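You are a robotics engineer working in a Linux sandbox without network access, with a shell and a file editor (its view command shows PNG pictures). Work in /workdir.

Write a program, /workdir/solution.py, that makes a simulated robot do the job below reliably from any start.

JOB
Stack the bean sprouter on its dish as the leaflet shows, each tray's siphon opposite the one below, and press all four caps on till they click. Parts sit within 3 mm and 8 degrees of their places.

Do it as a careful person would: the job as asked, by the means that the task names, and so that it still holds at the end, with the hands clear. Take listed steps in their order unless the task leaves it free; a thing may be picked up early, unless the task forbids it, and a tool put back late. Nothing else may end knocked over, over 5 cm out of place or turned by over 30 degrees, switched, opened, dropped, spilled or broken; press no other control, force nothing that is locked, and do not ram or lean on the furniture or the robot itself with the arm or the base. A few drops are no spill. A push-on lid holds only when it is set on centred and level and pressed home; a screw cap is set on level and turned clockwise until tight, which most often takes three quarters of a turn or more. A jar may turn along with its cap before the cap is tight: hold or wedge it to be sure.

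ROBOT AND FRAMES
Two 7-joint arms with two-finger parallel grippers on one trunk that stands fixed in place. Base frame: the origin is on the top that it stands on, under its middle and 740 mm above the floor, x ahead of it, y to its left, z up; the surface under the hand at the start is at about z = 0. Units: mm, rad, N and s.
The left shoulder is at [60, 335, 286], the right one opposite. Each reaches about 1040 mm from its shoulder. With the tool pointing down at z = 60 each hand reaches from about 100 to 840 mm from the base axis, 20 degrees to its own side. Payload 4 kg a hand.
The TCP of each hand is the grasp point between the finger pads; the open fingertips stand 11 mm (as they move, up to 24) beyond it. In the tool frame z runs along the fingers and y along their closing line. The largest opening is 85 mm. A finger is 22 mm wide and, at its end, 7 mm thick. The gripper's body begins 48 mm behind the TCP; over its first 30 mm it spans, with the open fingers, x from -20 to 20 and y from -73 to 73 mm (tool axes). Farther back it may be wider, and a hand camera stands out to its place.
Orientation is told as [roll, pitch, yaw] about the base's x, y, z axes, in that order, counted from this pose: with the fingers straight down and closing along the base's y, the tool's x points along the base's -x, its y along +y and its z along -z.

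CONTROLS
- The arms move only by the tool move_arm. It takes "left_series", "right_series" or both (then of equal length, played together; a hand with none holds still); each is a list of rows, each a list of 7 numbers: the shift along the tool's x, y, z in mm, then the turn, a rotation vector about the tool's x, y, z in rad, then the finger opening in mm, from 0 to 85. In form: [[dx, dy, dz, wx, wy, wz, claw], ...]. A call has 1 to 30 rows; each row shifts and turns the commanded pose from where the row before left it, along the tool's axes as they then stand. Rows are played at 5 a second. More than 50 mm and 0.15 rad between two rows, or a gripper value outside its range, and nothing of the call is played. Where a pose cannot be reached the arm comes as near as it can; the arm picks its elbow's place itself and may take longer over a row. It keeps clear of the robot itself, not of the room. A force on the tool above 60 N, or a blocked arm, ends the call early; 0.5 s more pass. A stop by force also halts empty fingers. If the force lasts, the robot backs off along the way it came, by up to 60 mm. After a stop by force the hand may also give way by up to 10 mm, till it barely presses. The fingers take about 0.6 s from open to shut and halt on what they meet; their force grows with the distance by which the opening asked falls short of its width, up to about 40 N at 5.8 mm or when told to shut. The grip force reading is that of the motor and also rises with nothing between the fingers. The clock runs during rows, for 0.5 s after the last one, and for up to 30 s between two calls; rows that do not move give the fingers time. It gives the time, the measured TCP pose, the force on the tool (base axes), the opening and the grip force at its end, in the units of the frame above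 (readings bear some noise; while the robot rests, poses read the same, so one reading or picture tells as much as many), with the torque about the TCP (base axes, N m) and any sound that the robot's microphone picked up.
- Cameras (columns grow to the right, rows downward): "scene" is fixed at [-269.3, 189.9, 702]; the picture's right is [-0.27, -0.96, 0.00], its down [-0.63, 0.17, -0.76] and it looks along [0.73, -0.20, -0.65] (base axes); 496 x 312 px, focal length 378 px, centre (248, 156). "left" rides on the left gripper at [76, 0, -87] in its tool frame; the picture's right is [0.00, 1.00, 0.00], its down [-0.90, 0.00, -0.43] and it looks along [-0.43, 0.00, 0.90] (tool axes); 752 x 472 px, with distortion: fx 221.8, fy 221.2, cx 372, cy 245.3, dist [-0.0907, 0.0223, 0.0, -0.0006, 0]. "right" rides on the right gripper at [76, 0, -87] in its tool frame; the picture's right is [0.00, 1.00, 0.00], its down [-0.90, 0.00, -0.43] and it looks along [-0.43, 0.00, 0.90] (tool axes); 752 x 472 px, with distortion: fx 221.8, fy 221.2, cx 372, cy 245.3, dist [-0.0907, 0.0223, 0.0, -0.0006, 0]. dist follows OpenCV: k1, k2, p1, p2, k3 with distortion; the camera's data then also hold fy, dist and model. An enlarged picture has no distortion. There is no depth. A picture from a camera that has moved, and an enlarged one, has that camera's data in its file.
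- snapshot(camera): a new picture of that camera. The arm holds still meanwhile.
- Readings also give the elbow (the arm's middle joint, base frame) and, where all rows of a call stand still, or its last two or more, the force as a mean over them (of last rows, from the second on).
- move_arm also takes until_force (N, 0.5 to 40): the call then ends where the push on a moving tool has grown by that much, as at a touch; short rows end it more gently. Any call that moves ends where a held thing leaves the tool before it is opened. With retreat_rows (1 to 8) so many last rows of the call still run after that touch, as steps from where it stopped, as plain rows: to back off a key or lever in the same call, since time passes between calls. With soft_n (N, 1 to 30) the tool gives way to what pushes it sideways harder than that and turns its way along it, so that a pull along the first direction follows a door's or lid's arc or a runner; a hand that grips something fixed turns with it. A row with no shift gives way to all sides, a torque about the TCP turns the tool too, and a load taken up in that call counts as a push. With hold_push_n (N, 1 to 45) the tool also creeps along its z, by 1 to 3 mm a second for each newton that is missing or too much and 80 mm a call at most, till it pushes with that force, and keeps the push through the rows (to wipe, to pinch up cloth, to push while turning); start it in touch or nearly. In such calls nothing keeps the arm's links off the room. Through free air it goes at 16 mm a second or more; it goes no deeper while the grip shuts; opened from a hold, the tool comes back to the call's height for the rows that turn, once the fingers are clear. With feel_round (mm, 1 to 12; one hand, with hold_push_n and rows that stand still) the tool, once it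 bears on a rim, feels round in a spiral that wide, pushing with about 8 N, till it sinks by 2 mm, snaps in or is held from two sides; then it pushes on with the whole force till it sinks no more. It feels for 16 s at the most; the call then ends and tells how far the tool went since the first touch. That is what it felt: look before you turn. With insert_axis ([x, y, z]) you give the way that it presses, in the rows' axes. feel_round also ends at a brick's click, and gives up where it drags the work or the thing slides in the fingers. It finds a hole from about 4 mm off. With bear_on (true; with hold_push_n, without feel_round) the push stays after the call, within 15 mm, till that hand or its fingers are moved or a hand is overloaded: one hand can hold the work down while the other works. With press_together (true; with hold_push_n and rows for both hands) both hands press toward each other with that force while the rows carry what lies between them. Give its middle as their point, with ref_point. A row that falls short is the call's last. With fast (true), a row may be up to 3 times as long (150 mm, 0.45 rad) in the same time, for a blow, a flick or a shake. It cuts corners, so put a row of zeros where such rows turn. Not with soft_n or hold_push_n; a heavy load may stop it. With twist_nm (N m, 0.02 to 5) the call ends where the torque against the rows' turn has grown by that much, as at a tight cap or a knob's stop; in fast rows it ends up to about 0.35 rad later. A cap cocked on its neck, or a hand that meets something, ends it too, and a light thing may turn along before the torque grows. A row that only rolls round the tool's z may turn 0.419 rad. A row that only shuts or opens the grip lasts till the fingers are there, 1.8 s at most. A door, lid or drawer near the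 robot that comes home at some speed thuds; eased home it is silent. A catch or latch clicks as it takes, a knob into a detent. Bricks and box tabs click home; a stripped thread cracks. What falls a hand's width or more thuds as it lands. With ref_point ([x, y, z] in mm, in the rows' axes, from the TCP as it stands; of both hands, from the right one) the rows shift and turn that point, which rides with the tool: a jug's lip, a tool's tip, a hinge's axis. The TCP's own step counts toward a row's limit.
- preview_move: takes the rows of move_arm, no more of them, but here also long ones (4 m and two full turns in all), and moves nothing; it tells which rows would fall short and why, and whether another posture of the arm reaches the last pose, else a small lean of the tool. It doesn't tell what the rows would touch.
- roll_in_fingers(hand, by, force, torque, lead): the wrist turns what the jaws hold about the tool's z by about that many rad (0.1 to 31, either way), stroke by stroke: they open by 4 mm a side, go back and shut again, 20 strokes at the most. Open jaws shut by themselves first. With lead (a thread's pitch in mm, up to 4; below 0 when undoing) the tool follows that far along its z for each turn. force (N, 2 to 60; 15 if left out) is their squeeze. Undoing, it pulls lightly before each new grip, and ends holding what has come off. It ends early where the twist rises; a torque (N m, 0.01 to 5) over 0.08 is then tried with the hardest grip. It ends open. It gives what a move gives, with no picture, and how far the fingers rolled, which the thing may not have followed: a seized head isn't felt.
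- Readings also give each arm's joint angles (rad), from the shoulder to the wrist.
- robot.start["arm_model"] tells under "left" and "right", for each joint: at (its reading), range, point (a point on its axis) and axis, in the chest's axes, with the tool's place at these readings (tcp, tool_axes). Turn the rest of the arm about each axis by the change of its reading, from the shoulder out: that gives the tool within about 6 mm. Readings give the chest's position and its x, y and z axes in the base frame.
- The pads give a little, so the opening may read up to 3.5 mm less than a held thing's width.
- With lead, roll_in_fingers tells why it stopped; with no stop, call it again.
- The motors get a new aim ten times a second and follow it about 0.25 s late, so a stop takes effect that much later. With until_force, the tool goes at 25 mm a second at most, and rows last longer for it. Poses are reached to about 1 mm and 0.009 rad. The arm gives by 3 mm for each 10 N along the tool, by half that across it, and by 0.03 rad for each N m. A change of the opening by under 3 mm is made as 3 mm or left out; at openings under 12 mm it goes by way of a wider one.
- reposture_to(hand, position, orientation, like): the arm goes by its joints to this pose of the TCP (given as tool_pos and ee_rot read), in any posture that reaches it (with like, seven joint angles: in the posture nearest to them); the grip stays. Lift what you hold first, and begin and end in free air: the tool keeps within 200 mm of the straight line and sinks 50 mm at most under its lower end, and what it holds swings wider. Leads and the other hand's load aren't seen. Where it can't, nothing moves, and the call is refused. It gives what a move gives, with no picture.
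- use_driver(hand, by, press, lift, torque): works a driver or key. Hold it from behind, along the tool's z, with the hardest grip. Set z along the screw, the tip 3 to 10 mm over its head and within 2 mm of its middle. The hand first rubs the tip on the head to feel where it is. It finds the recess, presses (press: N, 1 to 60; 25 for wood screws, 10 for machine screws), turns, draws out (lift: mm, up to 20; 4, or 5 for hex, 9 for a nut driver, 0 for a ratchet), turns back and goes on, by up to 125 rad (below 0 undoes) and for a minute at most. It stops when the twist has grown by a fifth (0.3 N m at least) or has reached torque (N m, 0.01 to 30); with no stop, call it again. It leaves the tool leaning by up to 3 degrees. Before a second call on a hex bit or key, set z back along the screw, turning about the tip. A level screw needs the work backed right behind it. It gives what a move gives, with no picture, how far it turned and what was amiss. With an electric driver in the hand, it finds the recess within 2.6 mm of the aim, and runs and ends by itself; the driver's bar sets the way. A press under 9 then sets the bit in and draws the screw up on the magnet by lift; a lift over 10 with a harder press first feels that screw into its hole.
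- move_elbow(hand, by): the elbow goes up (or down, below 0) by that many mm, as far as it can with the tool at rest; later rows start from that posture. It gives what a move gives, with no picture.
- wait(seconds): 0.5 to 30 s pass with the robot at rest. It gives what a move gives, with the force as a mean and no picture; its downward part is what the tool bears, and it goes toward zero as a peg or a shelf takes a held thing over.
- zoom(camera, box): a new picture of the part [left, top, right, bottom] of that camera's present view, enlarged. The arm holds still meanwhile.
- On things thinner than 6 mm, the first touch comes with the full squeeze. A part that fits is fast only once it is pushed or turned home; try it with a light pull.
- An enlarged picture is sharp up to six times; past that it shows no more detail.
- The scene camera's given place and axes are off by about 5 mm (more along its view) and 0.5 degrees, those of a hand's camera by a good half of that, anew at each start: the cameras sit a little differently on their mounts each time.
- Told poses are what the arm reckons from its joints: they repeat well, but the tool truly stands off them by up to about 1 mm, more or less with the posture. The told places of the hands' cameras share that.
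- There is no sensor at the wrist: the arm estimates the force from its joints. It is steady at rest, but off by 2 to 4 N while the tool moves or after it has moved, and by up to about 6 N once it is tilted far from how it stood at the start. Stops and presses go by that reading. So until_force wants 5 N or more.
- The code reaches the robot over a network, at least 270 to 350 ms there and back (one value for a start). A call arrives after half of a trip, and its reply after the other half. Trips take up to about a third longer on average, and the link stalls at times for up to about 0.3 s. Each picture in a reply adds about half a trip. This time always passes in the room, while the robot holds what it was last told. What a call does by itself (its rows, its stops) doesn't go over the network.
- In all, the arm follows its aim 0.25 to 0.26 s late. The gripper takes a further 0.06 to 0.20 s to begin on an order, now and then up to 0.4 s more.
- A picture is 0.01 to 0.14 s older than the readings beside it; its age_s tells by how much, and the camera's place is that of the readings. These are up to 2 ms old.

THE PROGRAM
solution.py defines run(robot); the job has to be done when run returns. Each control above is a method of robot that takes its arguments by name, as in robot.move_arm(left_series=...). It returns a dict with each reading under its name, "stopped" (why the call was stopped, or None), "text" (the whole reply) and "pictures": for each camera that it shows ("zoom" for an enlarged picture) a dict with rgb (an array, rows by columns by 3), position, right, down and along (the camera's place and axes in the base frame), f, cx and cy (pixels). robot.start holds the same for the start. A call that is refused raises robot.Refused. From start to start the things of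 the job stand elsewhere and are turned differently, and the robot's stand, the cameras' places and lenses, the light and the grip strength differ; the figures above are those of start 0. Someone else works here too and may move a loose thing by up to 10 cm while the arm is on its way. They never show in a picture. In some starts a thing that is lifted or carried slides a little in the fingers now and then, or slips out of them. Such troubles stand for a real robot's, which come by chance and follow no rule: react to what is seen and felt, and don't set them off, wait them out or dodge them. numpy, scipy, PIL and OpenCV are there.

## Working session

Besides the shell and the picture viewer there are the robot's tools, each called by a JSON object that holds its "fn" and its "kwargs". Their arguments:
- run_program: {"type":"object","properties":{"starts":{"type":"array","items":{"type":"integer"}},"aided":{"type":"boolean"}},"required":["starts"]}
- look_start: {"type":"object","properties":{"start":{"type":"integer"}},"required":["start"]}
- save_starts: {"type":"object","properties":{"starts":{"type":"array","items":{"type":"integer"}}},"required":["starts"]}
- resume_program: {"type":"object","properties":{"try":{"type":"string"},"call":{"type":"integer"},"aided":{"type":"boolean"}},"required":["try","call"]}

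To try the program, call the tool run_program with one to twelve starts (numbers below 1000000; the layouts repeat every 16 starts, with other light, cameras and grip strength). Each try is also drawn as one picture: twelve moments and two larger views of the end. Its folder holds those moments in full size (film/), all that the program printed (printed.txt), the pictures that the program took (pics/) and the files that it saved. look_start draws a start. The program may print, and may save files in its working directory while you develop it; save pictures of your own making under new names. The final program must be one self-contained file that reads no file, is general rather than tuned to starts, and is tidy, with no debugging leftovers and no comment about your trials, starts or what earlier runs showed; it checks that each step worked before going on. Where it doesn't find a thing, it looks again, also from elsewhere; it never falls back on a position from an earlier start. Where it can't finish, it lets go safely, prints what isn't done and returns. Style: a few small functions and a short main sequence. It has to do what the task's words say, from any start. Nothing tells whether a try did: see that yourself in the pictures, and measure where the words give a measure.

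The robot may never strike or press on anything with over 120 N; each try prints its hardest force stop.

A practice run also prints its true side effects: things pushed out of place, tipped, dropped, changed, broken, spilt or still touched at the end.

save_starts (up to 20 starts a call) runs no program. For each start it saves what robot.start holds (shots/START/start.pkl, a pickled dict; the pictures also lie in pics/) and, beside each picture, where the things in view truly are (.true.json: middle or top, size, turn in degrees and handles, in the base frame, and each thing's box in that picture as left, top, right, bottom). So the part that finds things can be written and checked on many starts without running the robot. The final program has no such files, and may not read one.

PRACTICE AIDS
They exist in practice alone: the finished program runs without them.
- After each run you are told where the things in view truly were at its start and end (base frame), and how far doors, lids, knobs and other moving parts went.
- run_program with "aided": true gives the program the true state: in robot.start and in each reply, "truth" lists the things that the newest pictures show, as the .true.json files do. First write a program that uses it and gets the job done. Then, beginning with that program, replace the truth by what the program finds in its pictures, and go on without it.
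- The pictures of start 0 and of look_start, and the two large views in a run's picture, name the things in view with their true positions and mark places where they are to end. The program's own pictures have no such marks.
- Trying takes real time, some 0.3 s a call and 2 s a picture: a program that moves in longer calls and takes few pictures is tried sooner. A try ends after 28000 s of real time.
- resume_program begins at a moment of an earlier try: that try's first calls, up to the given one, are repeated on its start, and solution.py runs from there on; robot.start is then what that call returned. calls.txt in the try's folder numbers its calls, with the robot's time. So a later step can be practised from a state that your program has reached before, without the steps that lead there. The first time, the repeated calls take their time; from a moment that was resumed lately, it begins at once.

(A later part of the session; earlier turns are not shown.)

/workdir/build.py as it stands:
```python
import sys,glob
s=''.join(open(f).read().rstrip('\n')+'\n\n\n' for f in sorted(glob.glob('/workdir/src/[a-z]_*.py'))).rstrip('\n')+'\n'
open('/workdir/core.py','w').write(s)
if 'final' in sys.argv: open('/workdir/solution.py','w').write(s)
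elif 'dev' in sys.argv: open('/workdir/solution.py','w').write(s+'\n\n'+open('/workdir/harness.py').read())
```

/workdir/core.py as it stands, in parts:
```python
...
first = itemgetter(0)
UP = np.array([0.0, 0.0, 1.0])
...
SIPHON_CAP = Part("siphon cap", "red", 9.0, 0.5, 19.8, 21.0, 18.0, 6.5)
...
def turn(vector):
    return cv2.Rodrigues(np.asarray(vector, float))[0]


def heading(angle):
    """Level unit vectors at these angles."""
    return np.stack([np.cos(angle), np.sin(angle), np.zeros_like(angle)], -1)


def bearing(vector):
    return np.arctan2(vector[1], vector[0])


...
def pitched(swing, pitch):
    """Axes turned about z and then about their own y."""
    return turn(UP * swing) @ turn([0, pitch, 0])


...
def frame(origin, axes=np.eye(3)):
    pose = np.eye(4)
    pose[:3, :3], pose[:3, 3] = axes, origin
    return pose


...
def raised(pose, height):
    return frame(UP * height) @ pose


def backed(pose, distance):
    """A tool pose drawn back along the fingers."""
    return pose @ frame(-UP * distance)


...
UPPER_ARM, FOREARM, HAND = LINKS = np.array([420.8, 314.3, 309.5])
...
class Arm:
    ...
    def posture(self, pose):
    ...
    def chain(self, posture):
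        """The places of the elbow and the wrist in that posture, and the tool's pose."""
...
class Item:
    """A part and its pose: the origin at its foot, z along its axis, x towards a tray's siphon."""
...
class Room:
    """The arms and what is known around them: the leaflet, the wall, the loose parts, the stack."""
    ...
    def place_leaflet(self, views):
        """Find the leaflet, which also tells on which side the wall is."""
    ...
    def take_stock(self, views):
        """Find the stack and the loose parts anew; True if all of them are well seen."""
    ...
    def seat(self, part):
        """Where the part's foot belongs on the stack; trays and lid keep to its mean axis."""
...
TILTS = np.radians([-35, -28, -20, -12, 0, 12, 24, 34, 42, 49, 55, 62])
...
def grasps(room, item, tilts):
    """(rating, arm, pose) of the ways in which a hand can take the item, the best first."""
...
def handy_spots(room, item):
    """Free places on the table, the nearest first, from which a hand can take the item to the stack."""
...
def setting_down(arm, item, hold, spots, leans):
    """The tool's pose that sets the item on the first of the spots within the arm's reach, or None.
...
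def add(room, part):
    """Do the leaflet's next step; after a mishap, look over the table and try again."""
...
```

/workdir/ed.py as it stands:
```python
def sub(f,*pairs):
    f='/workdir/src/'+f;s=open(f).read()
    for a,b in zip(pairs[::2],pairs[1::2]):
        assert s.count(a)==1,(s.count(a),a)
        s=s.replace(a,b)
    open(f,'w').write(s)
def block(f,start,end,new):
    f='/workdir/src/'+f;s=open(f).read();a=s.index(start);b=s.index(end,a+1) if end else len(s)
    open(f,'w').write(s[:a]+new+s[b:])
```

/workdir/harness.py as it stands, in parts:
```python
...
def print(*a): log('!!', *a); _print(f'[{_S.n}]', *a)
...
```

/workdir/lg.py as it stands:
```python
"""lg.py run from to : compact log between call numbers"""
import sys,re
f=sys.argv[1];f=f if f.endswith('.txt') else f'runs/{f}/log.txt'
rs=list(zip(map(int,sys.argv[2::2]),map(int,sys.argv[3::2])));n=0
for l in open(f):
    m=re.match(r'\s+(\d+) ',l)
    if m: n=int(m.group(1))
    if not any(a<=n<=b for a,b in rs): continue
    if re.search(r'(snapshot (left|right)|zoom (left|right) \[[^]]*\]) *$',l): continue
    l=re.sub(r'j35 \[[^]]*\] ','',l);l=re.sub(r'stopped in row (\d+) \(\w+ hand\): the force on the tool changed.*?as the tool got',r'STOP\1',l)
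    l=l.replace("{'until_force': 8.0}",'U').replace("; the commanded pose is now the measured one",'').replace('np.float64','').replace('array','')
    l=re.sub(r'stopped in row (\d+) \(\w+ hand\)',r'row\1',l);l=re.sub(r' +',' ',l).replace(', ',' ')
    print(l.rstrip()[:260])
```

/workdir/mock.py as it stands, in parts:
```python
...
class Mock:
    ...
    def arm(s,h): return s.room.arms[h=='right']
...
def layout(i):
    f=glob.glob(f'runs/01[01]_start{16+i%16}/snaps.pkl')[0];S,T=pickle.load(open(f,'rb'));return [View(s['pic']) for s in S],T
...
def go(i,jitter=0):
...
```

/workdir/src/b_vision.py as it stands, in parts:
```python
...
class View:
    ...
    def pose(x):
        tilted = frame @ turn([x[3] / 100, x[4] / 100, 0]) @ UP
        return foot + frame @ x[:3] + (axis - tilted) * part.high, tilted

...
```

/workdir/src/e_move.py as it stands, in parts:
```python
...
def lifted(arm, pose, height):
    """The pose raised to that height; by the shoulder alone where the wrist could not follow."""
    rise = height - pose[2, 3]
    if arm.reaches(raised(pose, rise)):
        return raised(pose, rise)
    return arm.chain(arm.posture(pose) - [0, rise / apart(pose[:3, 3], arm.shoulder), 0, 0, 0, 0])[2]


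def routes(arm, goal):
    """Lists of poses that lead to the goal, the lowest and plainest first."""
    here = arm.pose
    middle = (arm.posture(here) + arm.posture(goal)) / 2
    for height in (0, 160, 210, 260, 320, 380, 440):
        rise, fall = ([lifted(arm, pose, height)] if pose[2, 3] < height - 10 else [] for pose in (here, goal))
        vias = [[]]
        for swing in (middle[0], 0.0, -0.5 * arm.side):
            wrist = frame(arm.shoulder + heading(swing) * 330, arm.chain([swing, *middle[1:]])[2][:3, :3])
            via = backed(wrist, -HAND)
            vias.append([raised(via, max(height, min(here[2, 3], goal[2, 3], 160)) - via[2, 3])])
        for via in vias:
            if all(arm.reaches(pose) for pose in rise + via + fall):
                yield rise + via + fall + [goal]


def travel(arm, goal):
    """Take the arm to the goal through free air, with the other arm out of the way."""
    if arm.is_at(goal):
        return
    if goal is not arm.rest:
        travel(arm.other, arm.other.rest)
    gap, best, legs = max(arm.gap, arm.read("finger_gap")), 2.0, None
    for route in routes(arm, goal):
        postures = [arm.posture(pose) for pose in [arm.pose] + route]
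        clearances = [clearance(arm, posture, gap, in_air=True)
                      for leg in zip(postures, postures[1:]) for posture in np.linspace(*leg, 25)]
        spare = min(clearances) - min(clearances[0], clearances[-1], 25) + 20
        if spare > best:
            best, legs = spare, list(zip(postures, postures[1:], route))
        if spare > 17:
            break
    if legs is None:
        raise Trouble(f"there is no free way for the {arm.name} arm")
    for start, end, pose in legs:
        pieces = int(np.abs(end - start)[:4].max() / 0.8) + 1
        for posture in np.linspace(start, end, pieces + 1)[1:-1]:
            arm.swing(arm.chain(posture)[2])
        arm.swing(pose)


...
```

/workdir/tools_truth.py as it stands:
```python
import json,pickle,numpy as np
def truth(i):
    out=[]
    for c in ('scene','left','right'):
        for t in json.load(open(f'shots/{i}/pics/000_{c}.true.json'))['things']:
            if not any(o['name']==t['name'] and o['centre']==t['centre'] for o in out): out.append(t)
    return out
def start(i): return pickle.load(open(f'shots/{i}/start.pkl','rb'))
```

```bash
cd /workdir && cat > /tmp/e.py <<'EOF'
from ed import *
block('e_move.py', 'def routes(', 'def travel(', '''def routes(arm, goal):
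    """Lists of poses that lead to the goal, the lowest and plainest first."""
    here = arm.pose
    way, middle = (goal - here)[:3, 3], (arm.posture(here) + arm.posture(goal)) / 2
    if arm.load and way[2] > 30 and norm(way[:2]) > 100:
        yield [raised(goal, -way[2]), goal]
    if arm.load and way[2] > 30 and norm(way[:2]) > 230:
        near = frame(-170 * heading(bearing(way))) @ goal
        yield [raised(near, -way[2]), near, goal]
    for height in (0, 160, 210, 260, 320, 380, 440):
        rise, fall = ([lifted(arm, pose, height)] if pose[2, 3] < height - 10 else [] for pose in (here, goal))
        yield rise + fall + [goal]
        for swing in (middle[0], 0.0, -0.5 * arm.side):
            wrist = frame(arm.shoulder + heading(swing) * 330, arm.chain([swing, *middle[1:]])[2][:3, :3])
            via = backed(wrist, -HAND)
            yield rise + [raised(via, max(height, min(here[2, 3], goal[2, 3], 160)) - via[2, 3])] + fall + [goal]


''')
sub('e_move.py', """    for route in routes(arm, goal):
""", """    for route in (route for route in routes(arm, goal) if all(map(arm.reaches, route[:-1]))):
""")
EOF
PYTHONPATH=. python3 /tmp/e.py; python3 build.py dev; cat > /tmp/m2.py <<'EOF'
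import sys;sys.path.insert(0,'/workdir')
import mock,core,numpy as np
T=core.travel;stat=[]
def travel(arm,goal):
    if not arm.load or goal[2,3]-arm.pose[2,3]<30: return T(arm,goal)
    P=[arm.pose[:3,3].copy()];S=arm.swing
    def sw(p): P.append(p[:3,3].copy());S(p)
    arm.swing=sw
    try: T(arm,goal)
    finally: del arm.swing
    P=np.array(P);d=np.linalg.norm(np.diff(P[:,:2],axis=0),axis=1);z=(P[1:,2]+P[:-1,2])/2-P[0,2]
    stat.append((d.sum(),d[z<15].sum(),len(P)-1))
core.travel=travel
for i in range(int(sys.argv[1]),int(sys.argv[2])): mock.go(i,60 if i>=16 else 0)
s=np.array(stat);print(len(s),'carries; share of the way low',s[:,1].sum()/s[:,0].sum(),'legs',s[:,2].mean())
EOF
nproc; (python3 /tmp/m2.py 0 8 > /tmp/a1 & python3 /tmp/m2.py 8 16 > /tmp/a2 & python3 /tmp/m2.py 16 24 > /tmp/a3 & python3 /tmp/m2.py 24 32 > /tmp/a4; wait); cat /tmp/a[1-4]
```

```text
2
layout 0 8 [511. -62.] sim 462 cpu 35
layout 1 8 [480.  45.] sim 475 cpu 35
layout 2 8 [497.  67.] sim 425 cpu 28
layout 3 8 [202. 146.] sim 454 cpu 16
layout 4 8 [350.  97.] sim 425 cpu 26
layout 5 8 [221.  94.] sim 455 cpu 13
layout 6 8 [186. -89.] sim 497 cpu 9
layout 7 8 [451. -51.] sim 409 cpu 10
56 carries; share of the way low 0.3610770859037986 legs 2.5892857142857144
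layout 8 8 [421.  65.] sim 375 cpu 6
layout 9 8 [451.  52.] sim 380 cpu 3
layout 10 8 [449.   3.] sim 425 cpu 26
layout 11 8 [214. 101.] sim 417 cpu 6
layout 12 8 [483. -96.] sim 455 cpu 25
layout 13 8 [205.  32.] sim 425 cpu 17
layout 14 8 [448.  83.] sim 412 cpu 27
layout 15 8 [506.   3.] sim 471 cpu 25
56 carries; share of the way low 0.4093641534677453 legs 2.607142857142857
layout 16 8 [511. -62.] sim 460 cpu 29
layout 17 8 [480.  45.] sim 515 cpu 48
layout 18 8 [497.  67.] sim 453 cpu 34
layout 19 8 [202. 146.] sim 528 cpu 25
layout 20 8 [350.  97.] sim 464 cpu 25
layout 21 8 [221.  94.] sim 446 cpu 12
layout 22 8 [186. -89.] sim 470 cpu 10
layout 23 8 [451. -51.] sim 465 cpu 9
56 carries; share of the way low 0.4292833453851196 legs 2.482142857142857
layout 24 8 [421.  65.] sim 376 cpu 6
layout 25 8 [451.  52.] sim 382 cpu 6
layout 26 8 [449.   3.] sim 405 cpu 26
layout 27 8 [214. 101.] sim 408 cpu 17
layout 28 8 [483. -96.] Trouble: no hand can get at the green tray.
FAIL  [(array([1015.,  -16.,    0.]), array([0., 0., 1.]))]
sim 80 cpu 1
layout 29 8 [205.  32.] sim 428 cpu 16
layout 30 8 [448.  83.] sim 437 cpu 29
layout 31 8 [506.   3.] sim 446 cpu 28
49 carries; share of the way low 0.4217093237179055 legs 2.7142857142857144
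```

```bash
cd /workdir && cp -r src keep/src_v5; python3 build.py dev
```

```text
(no output)
```

{"fn": "run_program", "kwargs": {"starts": [40,41,42,43,44,45,46,47], "aided": false}}

```text
start 40: the program ran to its end; ended at 1712 s after 685 calls; force stops 0; side effects: none; picture: runs/029_start40/film.png
truly, at the start (base frame, mm): drip dish middle [416.0, 67.0, 18.0], turned -171.0 degrees; sprouting tray middle [357.0, -208.0, 23.0], turned -70.0 degrees; sprouting tray middle [566.0, -293.0, 23.0], turned -88.0 degrees; sprouting tray middle [566.0, 404.0, 23.0], turned 78.0 degrees; sprouter lid middle [298.0, 274.0, 19.0], turned -83.0 degrees; siphon cap middle [458.0, -335.0, 11.0], turned -14.0 degrees; siphon cap middle [356.0, -435.0, 11.0], turned 112.0 degrees; siphon cap middle [505.0, 208.0, 11.0], turned 170.0 degrees; vent cap middle [442.0, 528.0, 9.0], turned -36.0 degrees; leaflet middle [674.0, 28.0, 133.0], turned -90.0 degrees
truly, at the end (base frame, mm): drip dish middle [416.0, 67.0, 18.0], turned -171.0 degrees; sprouting tray middle [417.0, 67.0, 52.0], turned -30.0 degrees; sprouting tray middle [417.0, 67.0, 90.0], turned 150.0 degrees; sprouting tray middle [417.0, 68.0, 128.0], turned -30.0 degrees; sprouter lid middle [298.0, 274.0, 19.0], turned -83.0 degrees; siphon cap middle [284.0, -67.0, 11.0], turned 164.0 degrees; vent cap middle [442.0, 528.0, 9.0], turned -36.0 degrees
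[165] Trouble: the blue tray does not sit right.
[235] Trouble: the siphon cap slipped out of the fingers.
[329] Trouble: the siphon cap could not be brought near.
[416] Trouble: the siphon cap could not be brought near.
[503] Trouble: the siphon cap could not be brought near.
[595] Trouble: the siphon cap could not be brought near.
[683] Trouble: the siphon cap could not be brought near.
[683] Giving up: the siphon cap could not be put on. Not put on: siphon cap, lid, vent cap.

start 41: the program ran to its end; ended at 465 s after 244 calls; force stops 0; side effects: none; picture: runs/029_start41/film.png
truly, at the start (base frame, mm): drip dish middle [450.0, 52.0, 18.0], turned -120.0 degrees; sprouting tray middle [126.0, -176.0, 23.0], turned -111.0 degrees; sprouting tray middle [473.0, -247.0, 23.0], turned 107.0 degrees; sprouting tray middle [490.0, 293.0, 23.0], turned -115.0 degrees; sprouter lid middle [213.0, 189.0, 19.0], turned -130.0 degrees; siphon cap middle [377.0, -368.0, 11.0], turned 24.0 degrees; siphon cap middle [607.0, -376.0, 11.0], turned 39.0 degrees; siphon cap middle [474.0, 527.0, 11.0], turned -148.0 degrees; vent cap middle [515.0, 447.0, 9.0], turned 112.0 degrees; leaflet middle [674.0, 28.0, 133.0], turned -90.0 degrees
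truly, at the end (base frame, mm): drip dish middle [450.0, 52.0, 18.0], turned -120.0 degrees; sprouting tray middle [451.0, 52.0, 52.0], turned -60.0 degrees; sprouting tray middle [451.0, 52.0, 90.0], turned 120.0 degrees; sprouting tray middle [451.0, 52.0, 128.0], turned -61.0 degrees; sprouter lid middle [451.0, 52.0, 162.0], turned -175.0 degrees; vent cap middle [451.0, 52.0, 180.0], turned 67.0 degrees
[243] The sprouter is stacked and all four caps have clicked.

start 42: the program ran to its end; ended at 530 s after 263 calls; force stops 0; side effects: none; picture: runs/029_start42/film.png
truly, at the start (base frame, mm): drip dish middle [453.0, 6.0, 18.0], turned 0.0 degrees; sprouting tray middle [649.0, -106.0, 23.0], turned -86.0 degrees; sprouting tray middle [676.0, 115.0, 23.0], turned 79.0 degrees; sprouting tray middle [257.0, 140.0, 23.0], turned -25.0 degrees; sprouter lid middle [145.0, -101.0, 19.0], turned 13.0 degrees; siphon cap middle [759.0, -61.0, 11.0], turned -177.0 degrees; siphon cap middle [884.0, 194.0, 11.0], turned -141.0 degrees; siphon cap middle [286.0, -69.0, 11.0], turned 119.0 degrees; vent cap middle [43.0, 121.0, 9.0], turned 57.0 degrees; leaflet middle [527.0, 332.0, 133.0], turned 0.0 degrees
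truly, at the end (base frame, mm): drip dish middle [453.0, 7.0, 18.0], turned 0.0 degrees; sprouting tray middle [454.0, 8.0, 52.0], turned -44.0 degrees; sprouting tray middle [453.0, 8.0, 90.0], turned 135.0 degrees; sprouting tray middle [453.0, 7.0, 128.0], turned -44.0 degrees; sprouter lid middle [454.0, 7.0, 162.0], turned 73.0 degrees; vent cap middle [454.0, 7.0, 180.0], turned 12.0 degrees
[262] The sprouter is stacked and all four caps have clicked.

start 43: the program ran to its end; ended at 979 s after 447 calls; force stops 0; side effects: none; picture: runs/029_start43/film.png
truly, at the start (base frame, mm): drip dish middle [217.0, 103.0, 18.0], turned 113.0 degrees; sprouting tray middle [254.0, -285.0, 23.0], turned 154.0 degrees; sprouting tray middle [447.0, 37.0, 23.0], turned 18.0 degrees; sprouting tray middle [278.0, 338.0, 23.0], turned -82.0 degrees; sprouter lid middle [406.0, 539.0, 19.0], turned 1.0 degrees; siphon cap middle [527.0, -287.0, 11.0], turned -63.0 degrees; siphon cap middle [266.0, -106.0, 11.0], turned 1.0 degrees; siphon cap middle [496.0, 373.0, 11.0], turned -162.0 degrees; vent cap middle [271.0, 550.0, 9.0], turned 83.0 degrees; spice tin middle [280.0, 982.0, 9.0], turned 8.0 degrees; leaflet middle [682.0, 125.0, 133.0], turned -90.0 degrees
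truly, at the end (base frame, mm): drip dish middle [217.0, 103.0, 18.0], turned 113.0 degrees; sprouting tray middle [217.0, 103.0, 52.0], turned -165.0 degrees; sprouting tray middle [217.0, 103.0, 90.0], turned 16.0 degrees; sprouting tray middle [217.0, 102.0, 128.0], turned -164.0 degrees; sprouter lid middle [217.0, 103.0, 162.0], turned -117.0 degrees; vent cap middle [217.0, 103.0, 180.0], turned -3.0 degrees
[121] Trouble: the siphon cap slipped out of the fingers.
[206] Trouble: the siphon cap could not be brought near.
[269] Trouble: the siphon cap slipped out of the fingers.
[383] Trouble: the lid slipped out of the fingers.
[445] The sprouter is stacked and all four caps have clicked.

start 44: the program ran to its end; ended at 497 s after 192 calls; force stops 0; side effects: none; picture: runs/029_start44/film.png
truly, at the start (base frame, mm): drip dish middle [484.0, -98.0, 18.0], turned 3.0 degrees; sprouting tray middle [977.0, -59.0, 23.0], turned 85.0 degrees; sprouting tray middle [712.0, -52.0, 23.0], turned 95.0 degrees; sprouting tray middle [257.0, 140.0, 23.0], turned -25.0 degrees; sprouter lid middle [251.0, -44.0, 19.0], turned 4.0 degrees; siphon cap middle [1000.0, 156.0, 11.0], turned 12.0 degrees; siphon cap middle [547.0, 147.0, 11.0], turned -11.0 degrees; siphon cap middle [121.0, 79.0, 11.0], turned 99.0 degrees; vent cap middle [186.0, -162.0, 9.0], turned -122.0 degrees; leaflet middle [573.0, 310.0, 133.0], turned 6.0 degrees
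truly, at the end (base frame, mm): drip dish middle [484.0, -98.0, 18.0], turned 3.0 degrees; sprouting tray middle [485.0, -97.0, 52.0], turned 119.0 degrees; sprouting tray middle [712.0, -52.0, 23.0], turned 95.0 degrees; sprouting tray middle [257.0, 140.0, 23.0], turned -25.0 degrees; sprouter lid middle [251.0, -44.0, 19.0], turned 4.0 degrees; siphon cap middle [1000.0, 156.0, 11.0], turned 12.0 degrees; siphon cap middle [436.0, -13.0, 9.0], turned -151.0 degrees; siphon cap middle [121.0, 79.0, 11.0], turned 99.0 degrees; vent cap middle [186.0, -162.0, 9.0], turned -122.0 degrees
[90] Trouble: the siphon cap sits badly in the fingers.
[120] Trouble: no hand can get at the siphon cap.
[136] Trouble: no hand can get at the siphon cap.
[158] Trouble: no hand can get at the siphon cap.
[174] Trouble: no hand can get at the siphon cap.
[190] Trouble: no hand can get at the siphon cap.
[190] Giving up: the siphon cap could not be put on. Not put on: siphon cap, yellow tray, siphon cap, blue tray, siphon cap, lid, vent cap.

start 45: the program ran to its end; ended at 764 s after 348 calls; force stops 0; side effects: none; picture: runs/029_start45/film.png
truly, at the start (base frame, mm): drip dish middle [211.0, 33.0, 18.0], turned -116.0 degrees; sprouting tray middle [249.0, -206.0, 23.0], turned 9.0 degrees; sprouting tray middle [579.0, -349.0, 23.0], turned -18.0 degrees; sprouting tray middle [471.0, 95.0, 23.0], turned -165.0 degrees; sprouter lid middle [324.0, 322.0, 19.0], turned 110.0 degrees; siphon cap middle [429.0, -144.0, 11.0], turned 63.0 degrees; siphon cap middle [207.0, -318.0, 11.0], turned 172.0 degrees; siphon cap middle [352.0, 128.0, 11.0], turned -19.0 degrees; vent cap middle [203.0, 461.0, 9.0], turned -167.0 degrees; leaflet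 middle [676.0, 3.0, 133.0], turned -90.0 degrees
truly, at the end (base frame, mm): drip dish middle [211.0, 33.0, 18.0], turned -116.0 degrees; sprouting tray middle [211.0, 32.0, 52.0], turned -16.0 degrees; sprouting tray middle [210.0, 32.0, 90.0], turned 165.0 degrees; sprouting tray middle [210.0, 34.0, 128.0], turned -14.0 degrees; sprouter lid middle [209.0, 33.0, 162.0], turned 121.0 degrees; vent cap middle [209.0, 33.0, 180.0], turned 141.0 degrees
[149] Trouble: the blue tray slipped out of the fingers.
[181] Trouble: the blue tray does not sit right.
[346] The sprouter is stacked and all four caps have clicked.

start 46: the program ran to its end; ended at 621 s after 295 calls; force stops 0; side effects: none; picture: runs/029_start46/film.png
truly, at the start (base frame, mm): drip dish middle [447.0, 86.0, 18.0], turned -174.0 degrees; sprouting tray middle [542.0, -161.0, 23.0], turned 166.0 degrees; sprouting tray middle [701.0, 71.0, 23.0], turned -175.0 degrees; sprouting tray middle [245.0, 69.0, 23.0], turned -83.0 degrees; sprouter lid middle [302.0, -219.0, 19.0], turned 37.0 degrees; siphon cap middle [864.0, -108.0, 11.0], turned 50.0 degrees; siphon cap middle [863.0, 147.0, 11.0], turned -26.0 degrees; siphon cap middle [86.0, 5.0, 11.0], turned -68.0 degrees; vent cap middle [106.0, -61.0, 9.0], turned 67.0 degrees; leaflet middle [537.0, 323.0, 133.0], turned -2.0 degrees
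truly, at the end (base frame, mm): drip dish middle [447.0, 86.0, 18.0], turned -174.0 degrees; sprouting tray middle [448.0, 87.0, 52.0], turned -151.0 degrees; sprouting tray middle [448.0, 86.0, 90.0], turned 29.0 degrees; sprouting tray middle [449.0, 86.0, 128.0], turned -150.0 degrees; sprouter lid middle [449.0, 87.0, 162.0], turned 82.0 degrees; vent cap middle [449.0, 87.0, 180.0], turned 112.0 degrees
[118] Trouble: the fingers missed the siphon cap.
[294] The sprouter is stacked and all four caps have clicked.

start 47: the program ran to its end; ended at 686 s after 321 calls; force stops 0; side effects: none; picture: runs/029_start47/film.png
truly, at the start (base frame, mm): drip dish middle [505.0, 1.0, 18.0], turned -175.0 degrees; sprouting tray middle [729.0, -99.0, 23.0], turned -62.0 degrees; sprouting tray middle [915.0, 228.0, 23.0], turned 96.0 degrees; sprouting tray middle [210.0, 88.0, 23.0], turned 11.0 degrees; sprouter lid middle [293.0, -172.0, 19.0], turned -105.0 degrees; siphon cap middle [905.0, 11.0, 11.0], turned 97.0 degrees; siphon cap middle [608.0, 130.0, 11.0], turned 104.0 degrees; vent cap middle [89.0, -124.0, 9.0], turned 157.0 degrees; leaflet middle [570.0, 287.0, 133.0], turned -1.0 degrees
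truly, at the end (base frame, mm): drip dish middle [506.0, 1.0, 18.0], turned -175.0 degrees; sprouting tray middle [506.0, 0.0, 52.0], turned -29.0 degrees; sprouting tray middle [506.0, 1.0, 90.0], turned 150.0 degrees; sprouting tray middle [506.0, 1.0, 128.0], turned -30.0 degrees; sprouter lid middle [507.0, 1.0, 162.0], turned -60.0 degrees; vent cap middle [507.0, 1.0, 180.0], turned -158.0 degrees
[319] The sprouter is stacked and all four caps have clicked.
```

```bash
cd /workdir && python3 lg.py 029_start40 228 300 | grep -v "repo .* g 8[45]" | cut -c1-190
```

```text
 fit siphon cap from [ 355.34 -436.18 0. ] to [ 355.99 -435.89 -0. ] axis [ 0. -0.] share 1.00
 find_cap (([ 355.99 -435.89 -0. ]) ([0. 0. 1.]))
> take right siphon cap[ 355.99 -435.89 -0. ] [ 355.99 -435.89 30.8 ]
 230 t520 move r [356.4 -435.3 85.7] [-0. -0. 2.88] F [-2.6 0.0 0.1] g 35.7 0.0
 231 t524 move r [356.1 -435.6 31.0] [-0. -0. 2.88] F [-0.4 0.1 1.1] g 35.7 0.0 U
 232 t526 move r [356.3 -435.6 31.3] [-0. -0. 2.88] F [-0.3 0.2 1.4] g 17.9 36.4
 233 t528 move r [356.3 -435.7 101.4] [-0. -0. 2.88] F [0.5 0.8 -0.8] g 17.9 36.6
> press_on right
> line_up right
 234 t530 repo r [426.0 -296.6 101.4] [-0. -0. 2.88] F [-0.9 -0.6 0.8] g 17.9 35.7
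 235 t532 repo r [432.0 -173.5 101.6] [-0. -0. 2.88] F [-1.1 1.3 0.1] g 0.0 28.7 stopped (right hand): the held thing left the tool
!! Trouble: the siphon cap slipped out of the fingers.
> free_hands
 236 t534 move r [432.6 -175.6 101.6] [-0. -0. 2.88] F [-1.0 1.0 0.7] g 12.2 0.1
 237 t536 move r [433.2 -177.6 152.0] [-0. -0. 2.88] F [0.5 1.0 0.3] g 12.2 0.0
 238 t538 move r [433.5 -179.6 187.3] [-0.01 0. 2.88] F [0.5 -0.8 0.6] g 84.7 0.1
> survey
 stock [('dish' [417 65 0]) ('green tray' [417 65 29]) ('yellow tray' [418 65 67]) ('blue tray' [418 67 105]) ('lid' [298 275 0]) ('vent cap' [443 529 0]) ('siphon cap' [309 -110 0])]
> approach siphon cap[ 308.73 -110.33 0. ]
 fit siphon cap from [ 308.73 -110.33 0. ] to [ 307.55 -108.42 0. ] axis [-0. 0.] share 0.93
 find_cap (([ 307.55 -108.42 21. ]) ([-0. -0. -1.]))
> take left siphon cap[ 307.55 -108.42 21. ] [ 307.55 -108.42 35.3 ]
 250 t564 move l [307.8 -108.3 90.8] [-0. 0. 2.09] F [0.4 0.7 0.3] g 36.1 0.0
 251 t567 move l [307.8 -108.2 35.9] [-0. -0. 2.09] F [1.6 0.3 1.8] g 36.1 0.0 U
 252 t569 move l [307.7 -108.0 36.0] [-0. 0. 2.09] F [1.8 0.7 1.6] g 17.5 35.9
 253 t571 move l [308.0 -108.5 107.2] [-0. 0. 2.09] F [-0.2 0.4 -1.6] g 17.5 36.2
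> set_down left
 254 t574 repo l [282.1 -97.4 106.4] [0. 0.02 2.05] F [1.5 0.8 0.5] g 17.5 35.9
> lower left [282.1 -98.33 36.14]
 255 t577 move l [282.2 -98.2 58.3] [0. 0.02 2.05] F [0.6 1.9 2.2] g 17.5 36.1 U
 256 t581 move l [282.6 -99.0 35.8] [0. 0.02 2.05] F [-1.3 3.0 9.1] g 17.5 35.8 U
 short by -0.3
 257 t583 move l [282.4 -98.8 35.7] [0. 0.02 2.05] F [-1.2 1.4 1.1] g 29.6 0.1
 258 t585 move l [282.3 -98.6 85.2] [0. 0.02 2.05] F [0.7 -0.1 0.6] g 29.6 0.1
 259 t586 move l [282.6 -98.3 119.8] [0. 0.02 2.05] F [0.0 -0.7 -0.7] g 84.7 0.0
> approach siphon cap[282. -99. 9.]
 fit siphon cap from [282.2 -98.14 0. ] to [281.74 -97.21 0. ] axis [0. 0.] share 0.92
 find_cap (([281.76 -97.31 21. ]) ([-0. -0. -1.]))
 fit siphon cap from [281.76 -97.31 0. ] to [282.41 -98.86 0. ] axis [-0. 0.] share 0.97
 find_cap (([282.41 -98.86 21. ]) ([-0. -0. -1.]))
> take left siphon cap[282.41 -98.86 21. ] [282.41 -98.86 35.3 ]
 268 t613 move l [282.4 -99.0 90.1] [ 0. -0. 1.84] F [-0.1 2.7 1.1] g 36.5 0.0
 269 t617 move l [282.9 -98.5 35.4] [ 0. -0. 1.84] F [1.1 0.2 0.4] g 36.5 0.0 U
 270 t618 move l [283.0 -98.7 35.8] [0. 0. 1.84] F [1.1 0.1 0.8] g 17.9 36.1
 271 t621 move l [283.4 -98.3 106.6] [0. 0. 1.84] F [-0.1 0.7 -1.2] g 17.9 36.1
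> set_down left
 272 t624 repo l [282.7 -98.0 106.1] [-0. 0.02 2.05] F [0.3 1.5 0.3] g 17.9 35.7
> lower left [282.37 -98.52 35.95]
 273 t627 move l [282.4 -98.5 58.3] [-0. 0.02 2.05] F [0.6 0.9 0.7] g 17.9 35.5 U
 274 t631 move l [282.8 -98.6 35.7] [-0. 0.02 2.05] F [-0.6 0.2 1.2] g 17.9 36.2 U STOP14
 short by -0.3
 275 t632 move l [282.9 -98.7 35.7] [-0. 0.02 2.05] F [-0.5 0.2 1.0] g 30.0 0.0
 276 t634 move l [282.7 -97.7 86.1] [-0. 0.02 2.05] F [0.0 1.3 -1.7] g 30.0 0.1
 277 t636 move l [282.7 -96.9 121.9] [-0. 0.02 2.05] F [0.1 0.8 0.1] g 85.1 0.0
> approach siphon cap[282. -99. 9.]
 fit siphon cap from [282.21 -99. 0. ] to [281.49 -98.43 0. ] axis [0. 0.] share 0.98
 find_cap (([281.54 -98.55 21. ]) ([-0. -0. -1.]))
 fit siphon cap from [281.54 -98.55 0. ] to [282.77 -99.28 0. ] axis [-0. 0.] share 0.93
 find_cap (([282.77 -99.28 21. ]) ([-0. -0. -1.]))
> take left siphon cap[282.77 -99.28 21. ] [282.77 -99.28 35.3 ]
 286 t663 move l [282.5 -98.7 90.6] [0. 0. 2.09] F [0.4 0.7 0.5] g 36.5 0.1
 287 t666 move l [282.5 -99.1 35.4] [ 0. -0. 2.09] F [1.0 0.0 1.7] g 36.5 0.1 U
 288 t668 move l [282.6 -99.3 35.9] [0. 0. 2.09] F [0.8 -0.3 2.0] g 17.9 36.1
 289 t670 move l [283.0 -98.8 106.5] [0. 0. 2.09] F [1.4 2.0 -1.7] g 17.9 35.5
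> set_down left
> lower left [281.63 -98.82 36.05]
 290 t675 move l [281.6 -99.1 58.2] [-0. 0.02 2.05] F [0.8 0.4 0.1] g 17.9 35.9 U
 291 t679 move l [281.8 -99.0 35.9] [-0. 0.02 2.05] F [0.2 0.3 2.3] g 17.9 36.0 U STOP13
 short by -0.1
 292 t680 move l [281.8 -99.0 35.9] [-0. 0.02 2.05] F [0.3 0.3 1.8] g 30.0 0.1
 293 t682 move l [281.4 -98.4 86.0] [-0. 0.02 2.05] F [-0.9 -0.2 -0.1] g 30.0 0.1
 294 t684 move l [281.2 -97.8 121.2] [-0. 0.02 2.05] F [-1.3 0.6 -1.1] g 85.1 0.1
> approach siphon cap[282. -99. 9.]
 fit siphon cap from [281.16 -99.24 0. ] to [280.42 -98.87 0. ] axis [0. 0.] share 1.00
 find_cap (([280.44 -98.93 21. ]) ([-0. -0. -1.]))
```

```bash
cd /workdir && python3 lg.py 029_start44 78 122 | grep -v "repo .* g 8[45]" | cut -c1-190; echo ======; python3 lg.py 029_start43 116 230 | grep "find_cap\|take\|Trouble\|short\|> lower\|held"| cut -c1-190
```

```text
 fit siphon cap from [547. 146.29 0. ] to [546.57 145.98 -0. ] axis [ 0. -0.] share 1.00
 find_cap (([546.57 145.98 -0. ]) ([0. 0. 1.]))
> take left siphon cap[546.57 145.98 -0. ] [546.57 145.98 30.8 ]
 81 t188 move l [546.6 145.7 85.7] [ 0. -0.01 2.88] F [1.3 -0.4 0.7] g 35.6 0.1
 82 t192 move l [546.6 146.0 31.0] [ 0. -0. 2.88] F [0.0 -0.7 1.2] g 35.6 0.1 U
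 83 t193 move l [546.6 146.0 31.3] [ 0. -0. 2.88] F [0.2 -1.0 1.5] g 17.6 44.5
 84 t196 move l [547.7 145.7 101.9] [ 0. -0. 2.88] F [0.5 0.2 0.1] g 15.9 38.2
> press_on left
> line_up left
 85 t198 repo l [337.8 153.3 102.0] [ 0. -0.01 2.62] F [-1.6 0.8 -0.5] g 15.9 38.2
 86 t200 repo l [416.5 48.9 111.2] [ 0. -0. 2.49] F [-0.6 -0.1 1.3] g 15.9 38.1
 87 t203 repo l [461.0 -60.1 120.9] [0. 0. 2.35] F [0.4 0.0 -0.5] g 15.9 37.8
 fit green tray from [483.45 -98.43 29.1 ] to [484.37 -98.17 29.62] axis [ 0. -0.] share 0.89
 find_siphon (([462.5  -59.33 53.62]) (119.4) (44.57))
 fit siphon cap from [460.99 -60.21 89.6 ] to [460.99 -60.21 89.6 ] axis [-0.04 0.2 ] share 0.00
!! Trouble: the siphon cap sits badly in the fingers.
> free_hands
> set_down left
 91 t208 repo l [387.4 14.8 111.5] [0. 0. 2.37] F [-0.9 0.4 1.2] g 15.9 37.9
 92 t210 repo l [298.2 102.7 101.4] [ 0. -0. 2.37] F [0.9 -0.6 0.6] g 15.9 37.5
 93 t212 repo l [414.5 -0.1 101.5] [0. 0. 2.39] F [-1.4 -0.2 0.0] g 15.9 37.4
> lower left [414.03 0.01 31.3 ]
 94 t215 move l [413.7 -0.1 52.8] [ 0. -0.01 2.39] F [-0.4 0.1 0.7] g 15.9 38.2 U
 95 t218 move l [413.9 -0.0 26.7] [ 0. -0.01 2.39] F [-0.2 -0.7 0.9] g 15.9 38.3 U
 short by -4.6
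 96 t220 move l [413.9 -0.0 26.7] [ 0. -0.01 2.39] F [-0.2 -0.7 0.9] g 28.4 0.0
 97 t222 move l [413.2 0.4 76.3] [ 0. -0.01 2.39] F [0.5 -0.5 -0.6] g 28.4 0.0
 98 t223 move l [412.8 1.0 110.7] [ 0. -0. 2.39] F [-0.8 0.2 1.0] g 85.3 0.1
> survey
 stock [('dish' [484 -95 0]) ('green tray' [485 -96 29]) ('yellow tray' [711 -55 0]) ('blue tray' [258 139 0]) ('lid' [248 -43 0]) ('vent cap' [183 -162 0]) ('siphon cap' [118 80 0]) ('sipho
> approach siphon cap[431.65 -11.88 0. ]
 fit siphon cap from [431.65 -11.88 0. ] to [434.93 -12.74 -0. ] axis [0. 0.] share 0.33
 find_cap (([423.06 -13.55 9. ]) ([0.89 0.45 0. ]))
!! Trouble: no hand can get at the siphon cap.
> free_hands
> survey
======
 find_cap (([495.25 371.83 -0. ]) ([0. 0. 1.]))
> take left siphon cap[495.25 371.83 -0. ] [495.25 371.83 30.8 ]
 121 t257 repo l [396.1 254.5 102.0] [-0.01 0.01 -3.14] F [-0.9 0.8 -1.6] g 0.0 39.4 stopped (left hand): the held thing left the tool
!! Trouble: the siphon cap slipped out of the fingers.
 find_cap (([471.2  295.65 21. ]) ([-0. -0. -1.]))
> take left siphon cap[471.2 295.65 21. ] [471.2 295.65 35.3 ]
> lower left [446.34 297.03 36.04]
 short by -0.2
 find_cap (([446.15 297.51 21. ]) ([-0. -0. -1.]))
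 find_cap (([446.53 296.99 21. ]) ([-0. -0. -1.]))
> take left siphon cap[446.53 296.99 21. ] [451.22 295.61 34.44]
> lower left [451.79 296.72 35.04]
 short by -0.0
 find_cap (([447.08 296.59 21. ]) ([-0. -0. -1.]))
 find_cap (([447.79 296.51 21. ]) ([-0. -0. -1.]))
> take left siphon cap[447.79 296.51 21. ] [452.67 296.09 34.44]
> lower left [451.88 296.81 34.94]
 short by -0.2
 find_cap (([447.22 297.35 21. ]) ([-0. -0. -1.]))
 find_cap (([447.49 296.73 21. ]) ([-0. -0. -1.]))
> take left siphon cap[447.49 296.73 21. ] [452.18 295.35 34.44]
> lower left [451.61 296.9 34.73]
 short by -0.0
 find_cap (([446.77 297.16 21. ]) ([-0. -0. -1.]))
 find_cap (([447.64 296.82 21. ]) ([-0. -0. -1.]))
> take left siphon cap[447.64 296.82 21. ] [452.33 295.44 34.44]
> lower left [452.07 296.68 35.24]
 short by -0.1
!! Trouble: the siphon cap could not be brought near.
 find_cap (([448.06 296.84 21. ]) ([-0. -0. -1.]))
> take left siphon cap[448.06 296.84 21. ] [448.06 296.84 35.3 ]
> lower left [446.93 297.53 36.15]
 short by 0.1
 find_cap (([445.66 297.56 21. ]) ([-0. -0. -1.]))
```

```bash
cd /workdir && cat > t26.py <<'EOF'
from mock import *
import core
def scene(i,stackn=3):
    m=Mock(i);room=m.room=Room(m);views,T=layout(i)
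    for a in room.arms: a.swing(a.rest)
    room.place_leaflet(views);room.take_stock(views)
    for p in TRAYS[:stackn]:
        it=next(x for x in room.loose if x.part is p);room.loose.remove(it);it.pose=frame(room.seat(p),turn(UP*-.5));it.siphon=45.;room.stack.append(it)
    room.loose=[x for x in room.loose if x.part is not SIPHON_CAP]
    return room
if __name__=='__main__':
  for i,xy in ((8,(307.5,-108.4)),(11,(446.5,297))):
    room=scene(i);item=Item(SIPHON_CAP,np.array([*xy,0.]));item.pose=frame([*xy,21.],pitched(0,np.pi));room.loose.append(item)
    spots,ways=handy_spots(room,item),grasps(room,item,TILTS);print(len(spots),len(ways))
    seen=set()
    for r,arm,pose in ways:
        hold=inv(pose)@item.pose;held=np.degrees(np.arctan2(hold[0,2],-hold[2,2]))
        if (arm.name,round(held)) in seen: continue
        seen.add((arm.name,round(held)))
        print(arm.name,'held %.0f'%held,'rating %.1f'%r,[int(np.degrees(l)+.5) for l in np.radians([0,20,-20,90,105,120,-90,-105,-120,179]) if setting_down(arm,item,hold,spots,[l]) is not None])
EOF
python3 t26.py
```

```text
171 97
left held 180 rating 15.8 [179]
left held 168 rating 14.5 [179]
right held 180 rating 14.2 [179]
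right held 168 rating 13.5 [179]
left held -168 rating 12.7 [179]
right held 160 rating 12.6 [179]
left held 160 rating 11.9 [179]
right held 152 rating 11.3 [179]
right held 145 rating 11.0 [120, 179]
left held -156 rating 9.5 [179]
left held 152 rating 9.0 [179]
right held -168 rating 7.4 [179]
left held -146 rating 6.9 [-119]
left held 145 rating 6.6 [120, 179]
left held -138 rating 0.6 [-119]
207 84
left held 180 rating 15.8 [179]
left held 168 rating 15.4 [179]
left held 160 rating 15.1 [179]
left held 152 rating 13.8 [179]
left held -168 rating 12.9 [179]
right held -168 rating 12.7 [179]
right held -156 rating 12.0 [179]
left held 145 rating 11.1 [120, 179]
right held -146 rating 9.9 [-119]
right held -138 rating 7.9 [-119]
right held -131 rating 6.3 [-104, -119]
right held -125 rating 3.6 [-104, -119]
right held -118 rating -3.0 [-104, -119]
```

```bash
cd /workdir && python3 lg.py 029_start40 144 166 | cut -c1-170; echo =====; python3 lg.py 029_start45 166 182 | cut -c1-170;  python3 lg.py 029_start40 110 143 | grep "siphon (\|fit yel"
```

```text
 144 t299 repo l [576.7 359.8 400.6] [ 0.02 0.39 -3.01] F [0.0 0.7 0.4] g 85.1 0.0
 145 t301 repo l [560.7 404.8 131.2] [ 0. -0. -2.88] F [0.8 0.1 1.5] g 85.1 0.0
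 fit blue tray from [567.28 403.57 0. ] to [565.9 402.95 0.45] axis [ 0.18 -0.02] share 1.00
 find_siphon (([575.28 447.16 24.43]) (78.0) (45.19))
> take left blue tray[565.9 402.95 0. ] [565.9 402.95 46.3 ]
 148 t304 move l [565.8 403.0 101.1] [ 0. 0. -2.88] F [0.2 0.4 2.0] g 38.0 0.2
 149 t307 move l [566.5 402.9 47.4] [ 0. 0. -2.88] F [0.6 0.1 -0.1] g 38.0 0.1 U
 150 t309 move l [566.4 402.8 47.3] [ 0. 0. -2.88] F [0.3 0.3 0.0] g 20.1 35.7
 151 t312 move l [567.0 402.8 118.4] [ 0. 0. -2.88] F [-0.4 -0.4 -1.4] g 20.1 36.0
> stack_on left
> line_up left
 152 t315 repo l [388.6 296.9 118.5] [0. 0. 2.47] F [0.9 2.4 -1.0] g 20.1 35.7
 153 t317 repo l [500.4 230.7 178.2] [-0. 0. 1.99] F [-0.5 2.2 -1.0] g 20.1 36.3
 154 t319 repo l [566.2 148.7 252.2] [ 0.01 -0. 1.52] F [0.8 1.1 -0.8] g 20.1 35.8
 fit yellow tray from [417.07 67.1 67.2 ] to [416.64 67.42 67.81] axis [0. 0.] share 0.86
 157 t323 repo l [415.2 66.4 203.0] [ 0. -0. 1.52] F [1.8 0.3 -1.1] g 20.1 36.0
 fit blue tray from [415.32 67.03 155.7 ] to [414.94 66.91 156.18] axis [ 0.09 -0.43] share 0.68
 find_siphon (([450.46 39.28 179.91]) (-37.9) (45.0))
> lower left [416.3 66.9 152.13]
 159 t326 move l [416.2 66.6 174.4] [0. 0. 1.65] F [-0.7 -0.7 0.2] g 20.1 35.7 U
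 160 t329 move l [416.5 66.7 154.3] [0. 0. 1.65] F [-0.2 2.0 0.3] g 20.1 35.6 U STOP13
 short by 2.2
 161 t331 move l [416.7 66.6 154.4] [0. 0. 1.65] F [0.1 1.8 0.2] g 31.5 0.0
 162 t333 move l [416.4 67.1 204.5] [-0. 0. 1.65] F [0.1 0.4 0.2] g 31.5 0.1
 163 t335 move l [415.9 67.5 239.5] [0. 0. 1.65] F [0.3 1.7 -0.1] g 85.1 0.1
 fit blue tray from [416.38 66.95 107.47] to [416.6 66.4 105.1] axis [-0.23 -0.01] share 1.00
 find_siphon (([458.16 49.06 129.27]) (-22.6) (45.03))
!! Trouble: the blue tray does not sit right.
> free_hands
> survey
 166 t340 repo l [399.8 270.1 400.5] [0. 0. 3.14] F [1.4 1.3 0.2] g 85.1 0.0
=====
 166 t337 move l [469.5 93.8 101.4] [ 0. 0. -2.88] F [-1.2 -2.0 0.2] g 38.5 0.1
 167 t340 move l [469.3 93.6 46.8] [ 0. 0. -2.88] F [-2.9 -3.2 1.3] g 38.5 0.1 U
 168 t342 move l [469.4 93.6 47.2] [ 0. 0. -2.88] F [-2.6 -3.7 0.9] g 20.2 40.5
 169 t344 move l [468.7 92.9 118.2] [ 0. 0. -2.88] F [-0.3 -0.8 -3.1] g 20.2 40.6
> stack_on left
> line_up left
 170 t354 repo l [260.5 -134.1 252.7] [ 0. -0. -0.28] F [0.4 -2.2 -3.0] g 20.2 40.4
 fit yellow tray from [208.15 31.81 67.2 ] to [208.48 32.11 67.41] axis [ 0. -0.] share 1.00
 173 t358 repo l [210.8 32.7 202.5] [ 0. -0. -0.28] F [0.0 -3.2 -2.8] g 20.2 40.6
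 fit blue tray from [210.37 32.54 155.3 ] to [211.03 32.76 154.22] axis [-0.78 0.49] share 0.69
 find_siphon None
> lower left [210.88 31.99 153.58]
 175 t361 move l [211.4 32.4 175.9] [ 0.01 0.01 -0.28] F [-0.9 -3.3 -0.4] g 20.2 41.2 U
 176 t364 move l [210.9 31.0 153.9] [ 0. 0.01 -0.28] F [-0.7 -3.7 -0.3] g 20.2 40.5 U STOP13
 short by 0.3
 177 t366 move l [210.1 31.8 154.1] [ 0. 0.01 -0.28] F [-0.3 -4.2 -1.5] g 32.8 0.1
 178 t368 move l [209.9 32.7 204.4] [ 0. 0.01 -0.28] F [-0.8 -3.9 -4.6] g 32.8 0.0
 179 t370 move l [210.0 33.7 240.1] [ 0. 0.01 -0.28] F [-1.0 -2.4 -3.7] g 85.3 0.1
 fit blue tray from [210.41 31.36 105.62] to [209.53 32.1 105.18] axis [-0.15 0.27] share 1.00
 find_siphon (([253.77 24.03 129.34]) (-10.3) (44.98))
!! Trouble: the blue tray does not sit right.
> free_hands
> survey
 182 t375 repo l [340.3 121.8 317.9] [0.01 0.01 1.43] F [-0.8 -2.6 -1.7] g 85.3 0.0
 fit yellow tray from [416.26 66.81 67.55] to [416.93 67.07 67.15] axis [-0.11 -0.09] share 1.00
 find_siphon (([377.86 89.65 91.1 ]) (150.0) (45.12))
 fit yellow tray from [416.93 67.07 67.2 ] to [417.07 67.1 67.17] axis [ 0. -0.] share 0.86
 find_siphon (([377.6  89.92 91.17]) (150.0) (45.59))
```

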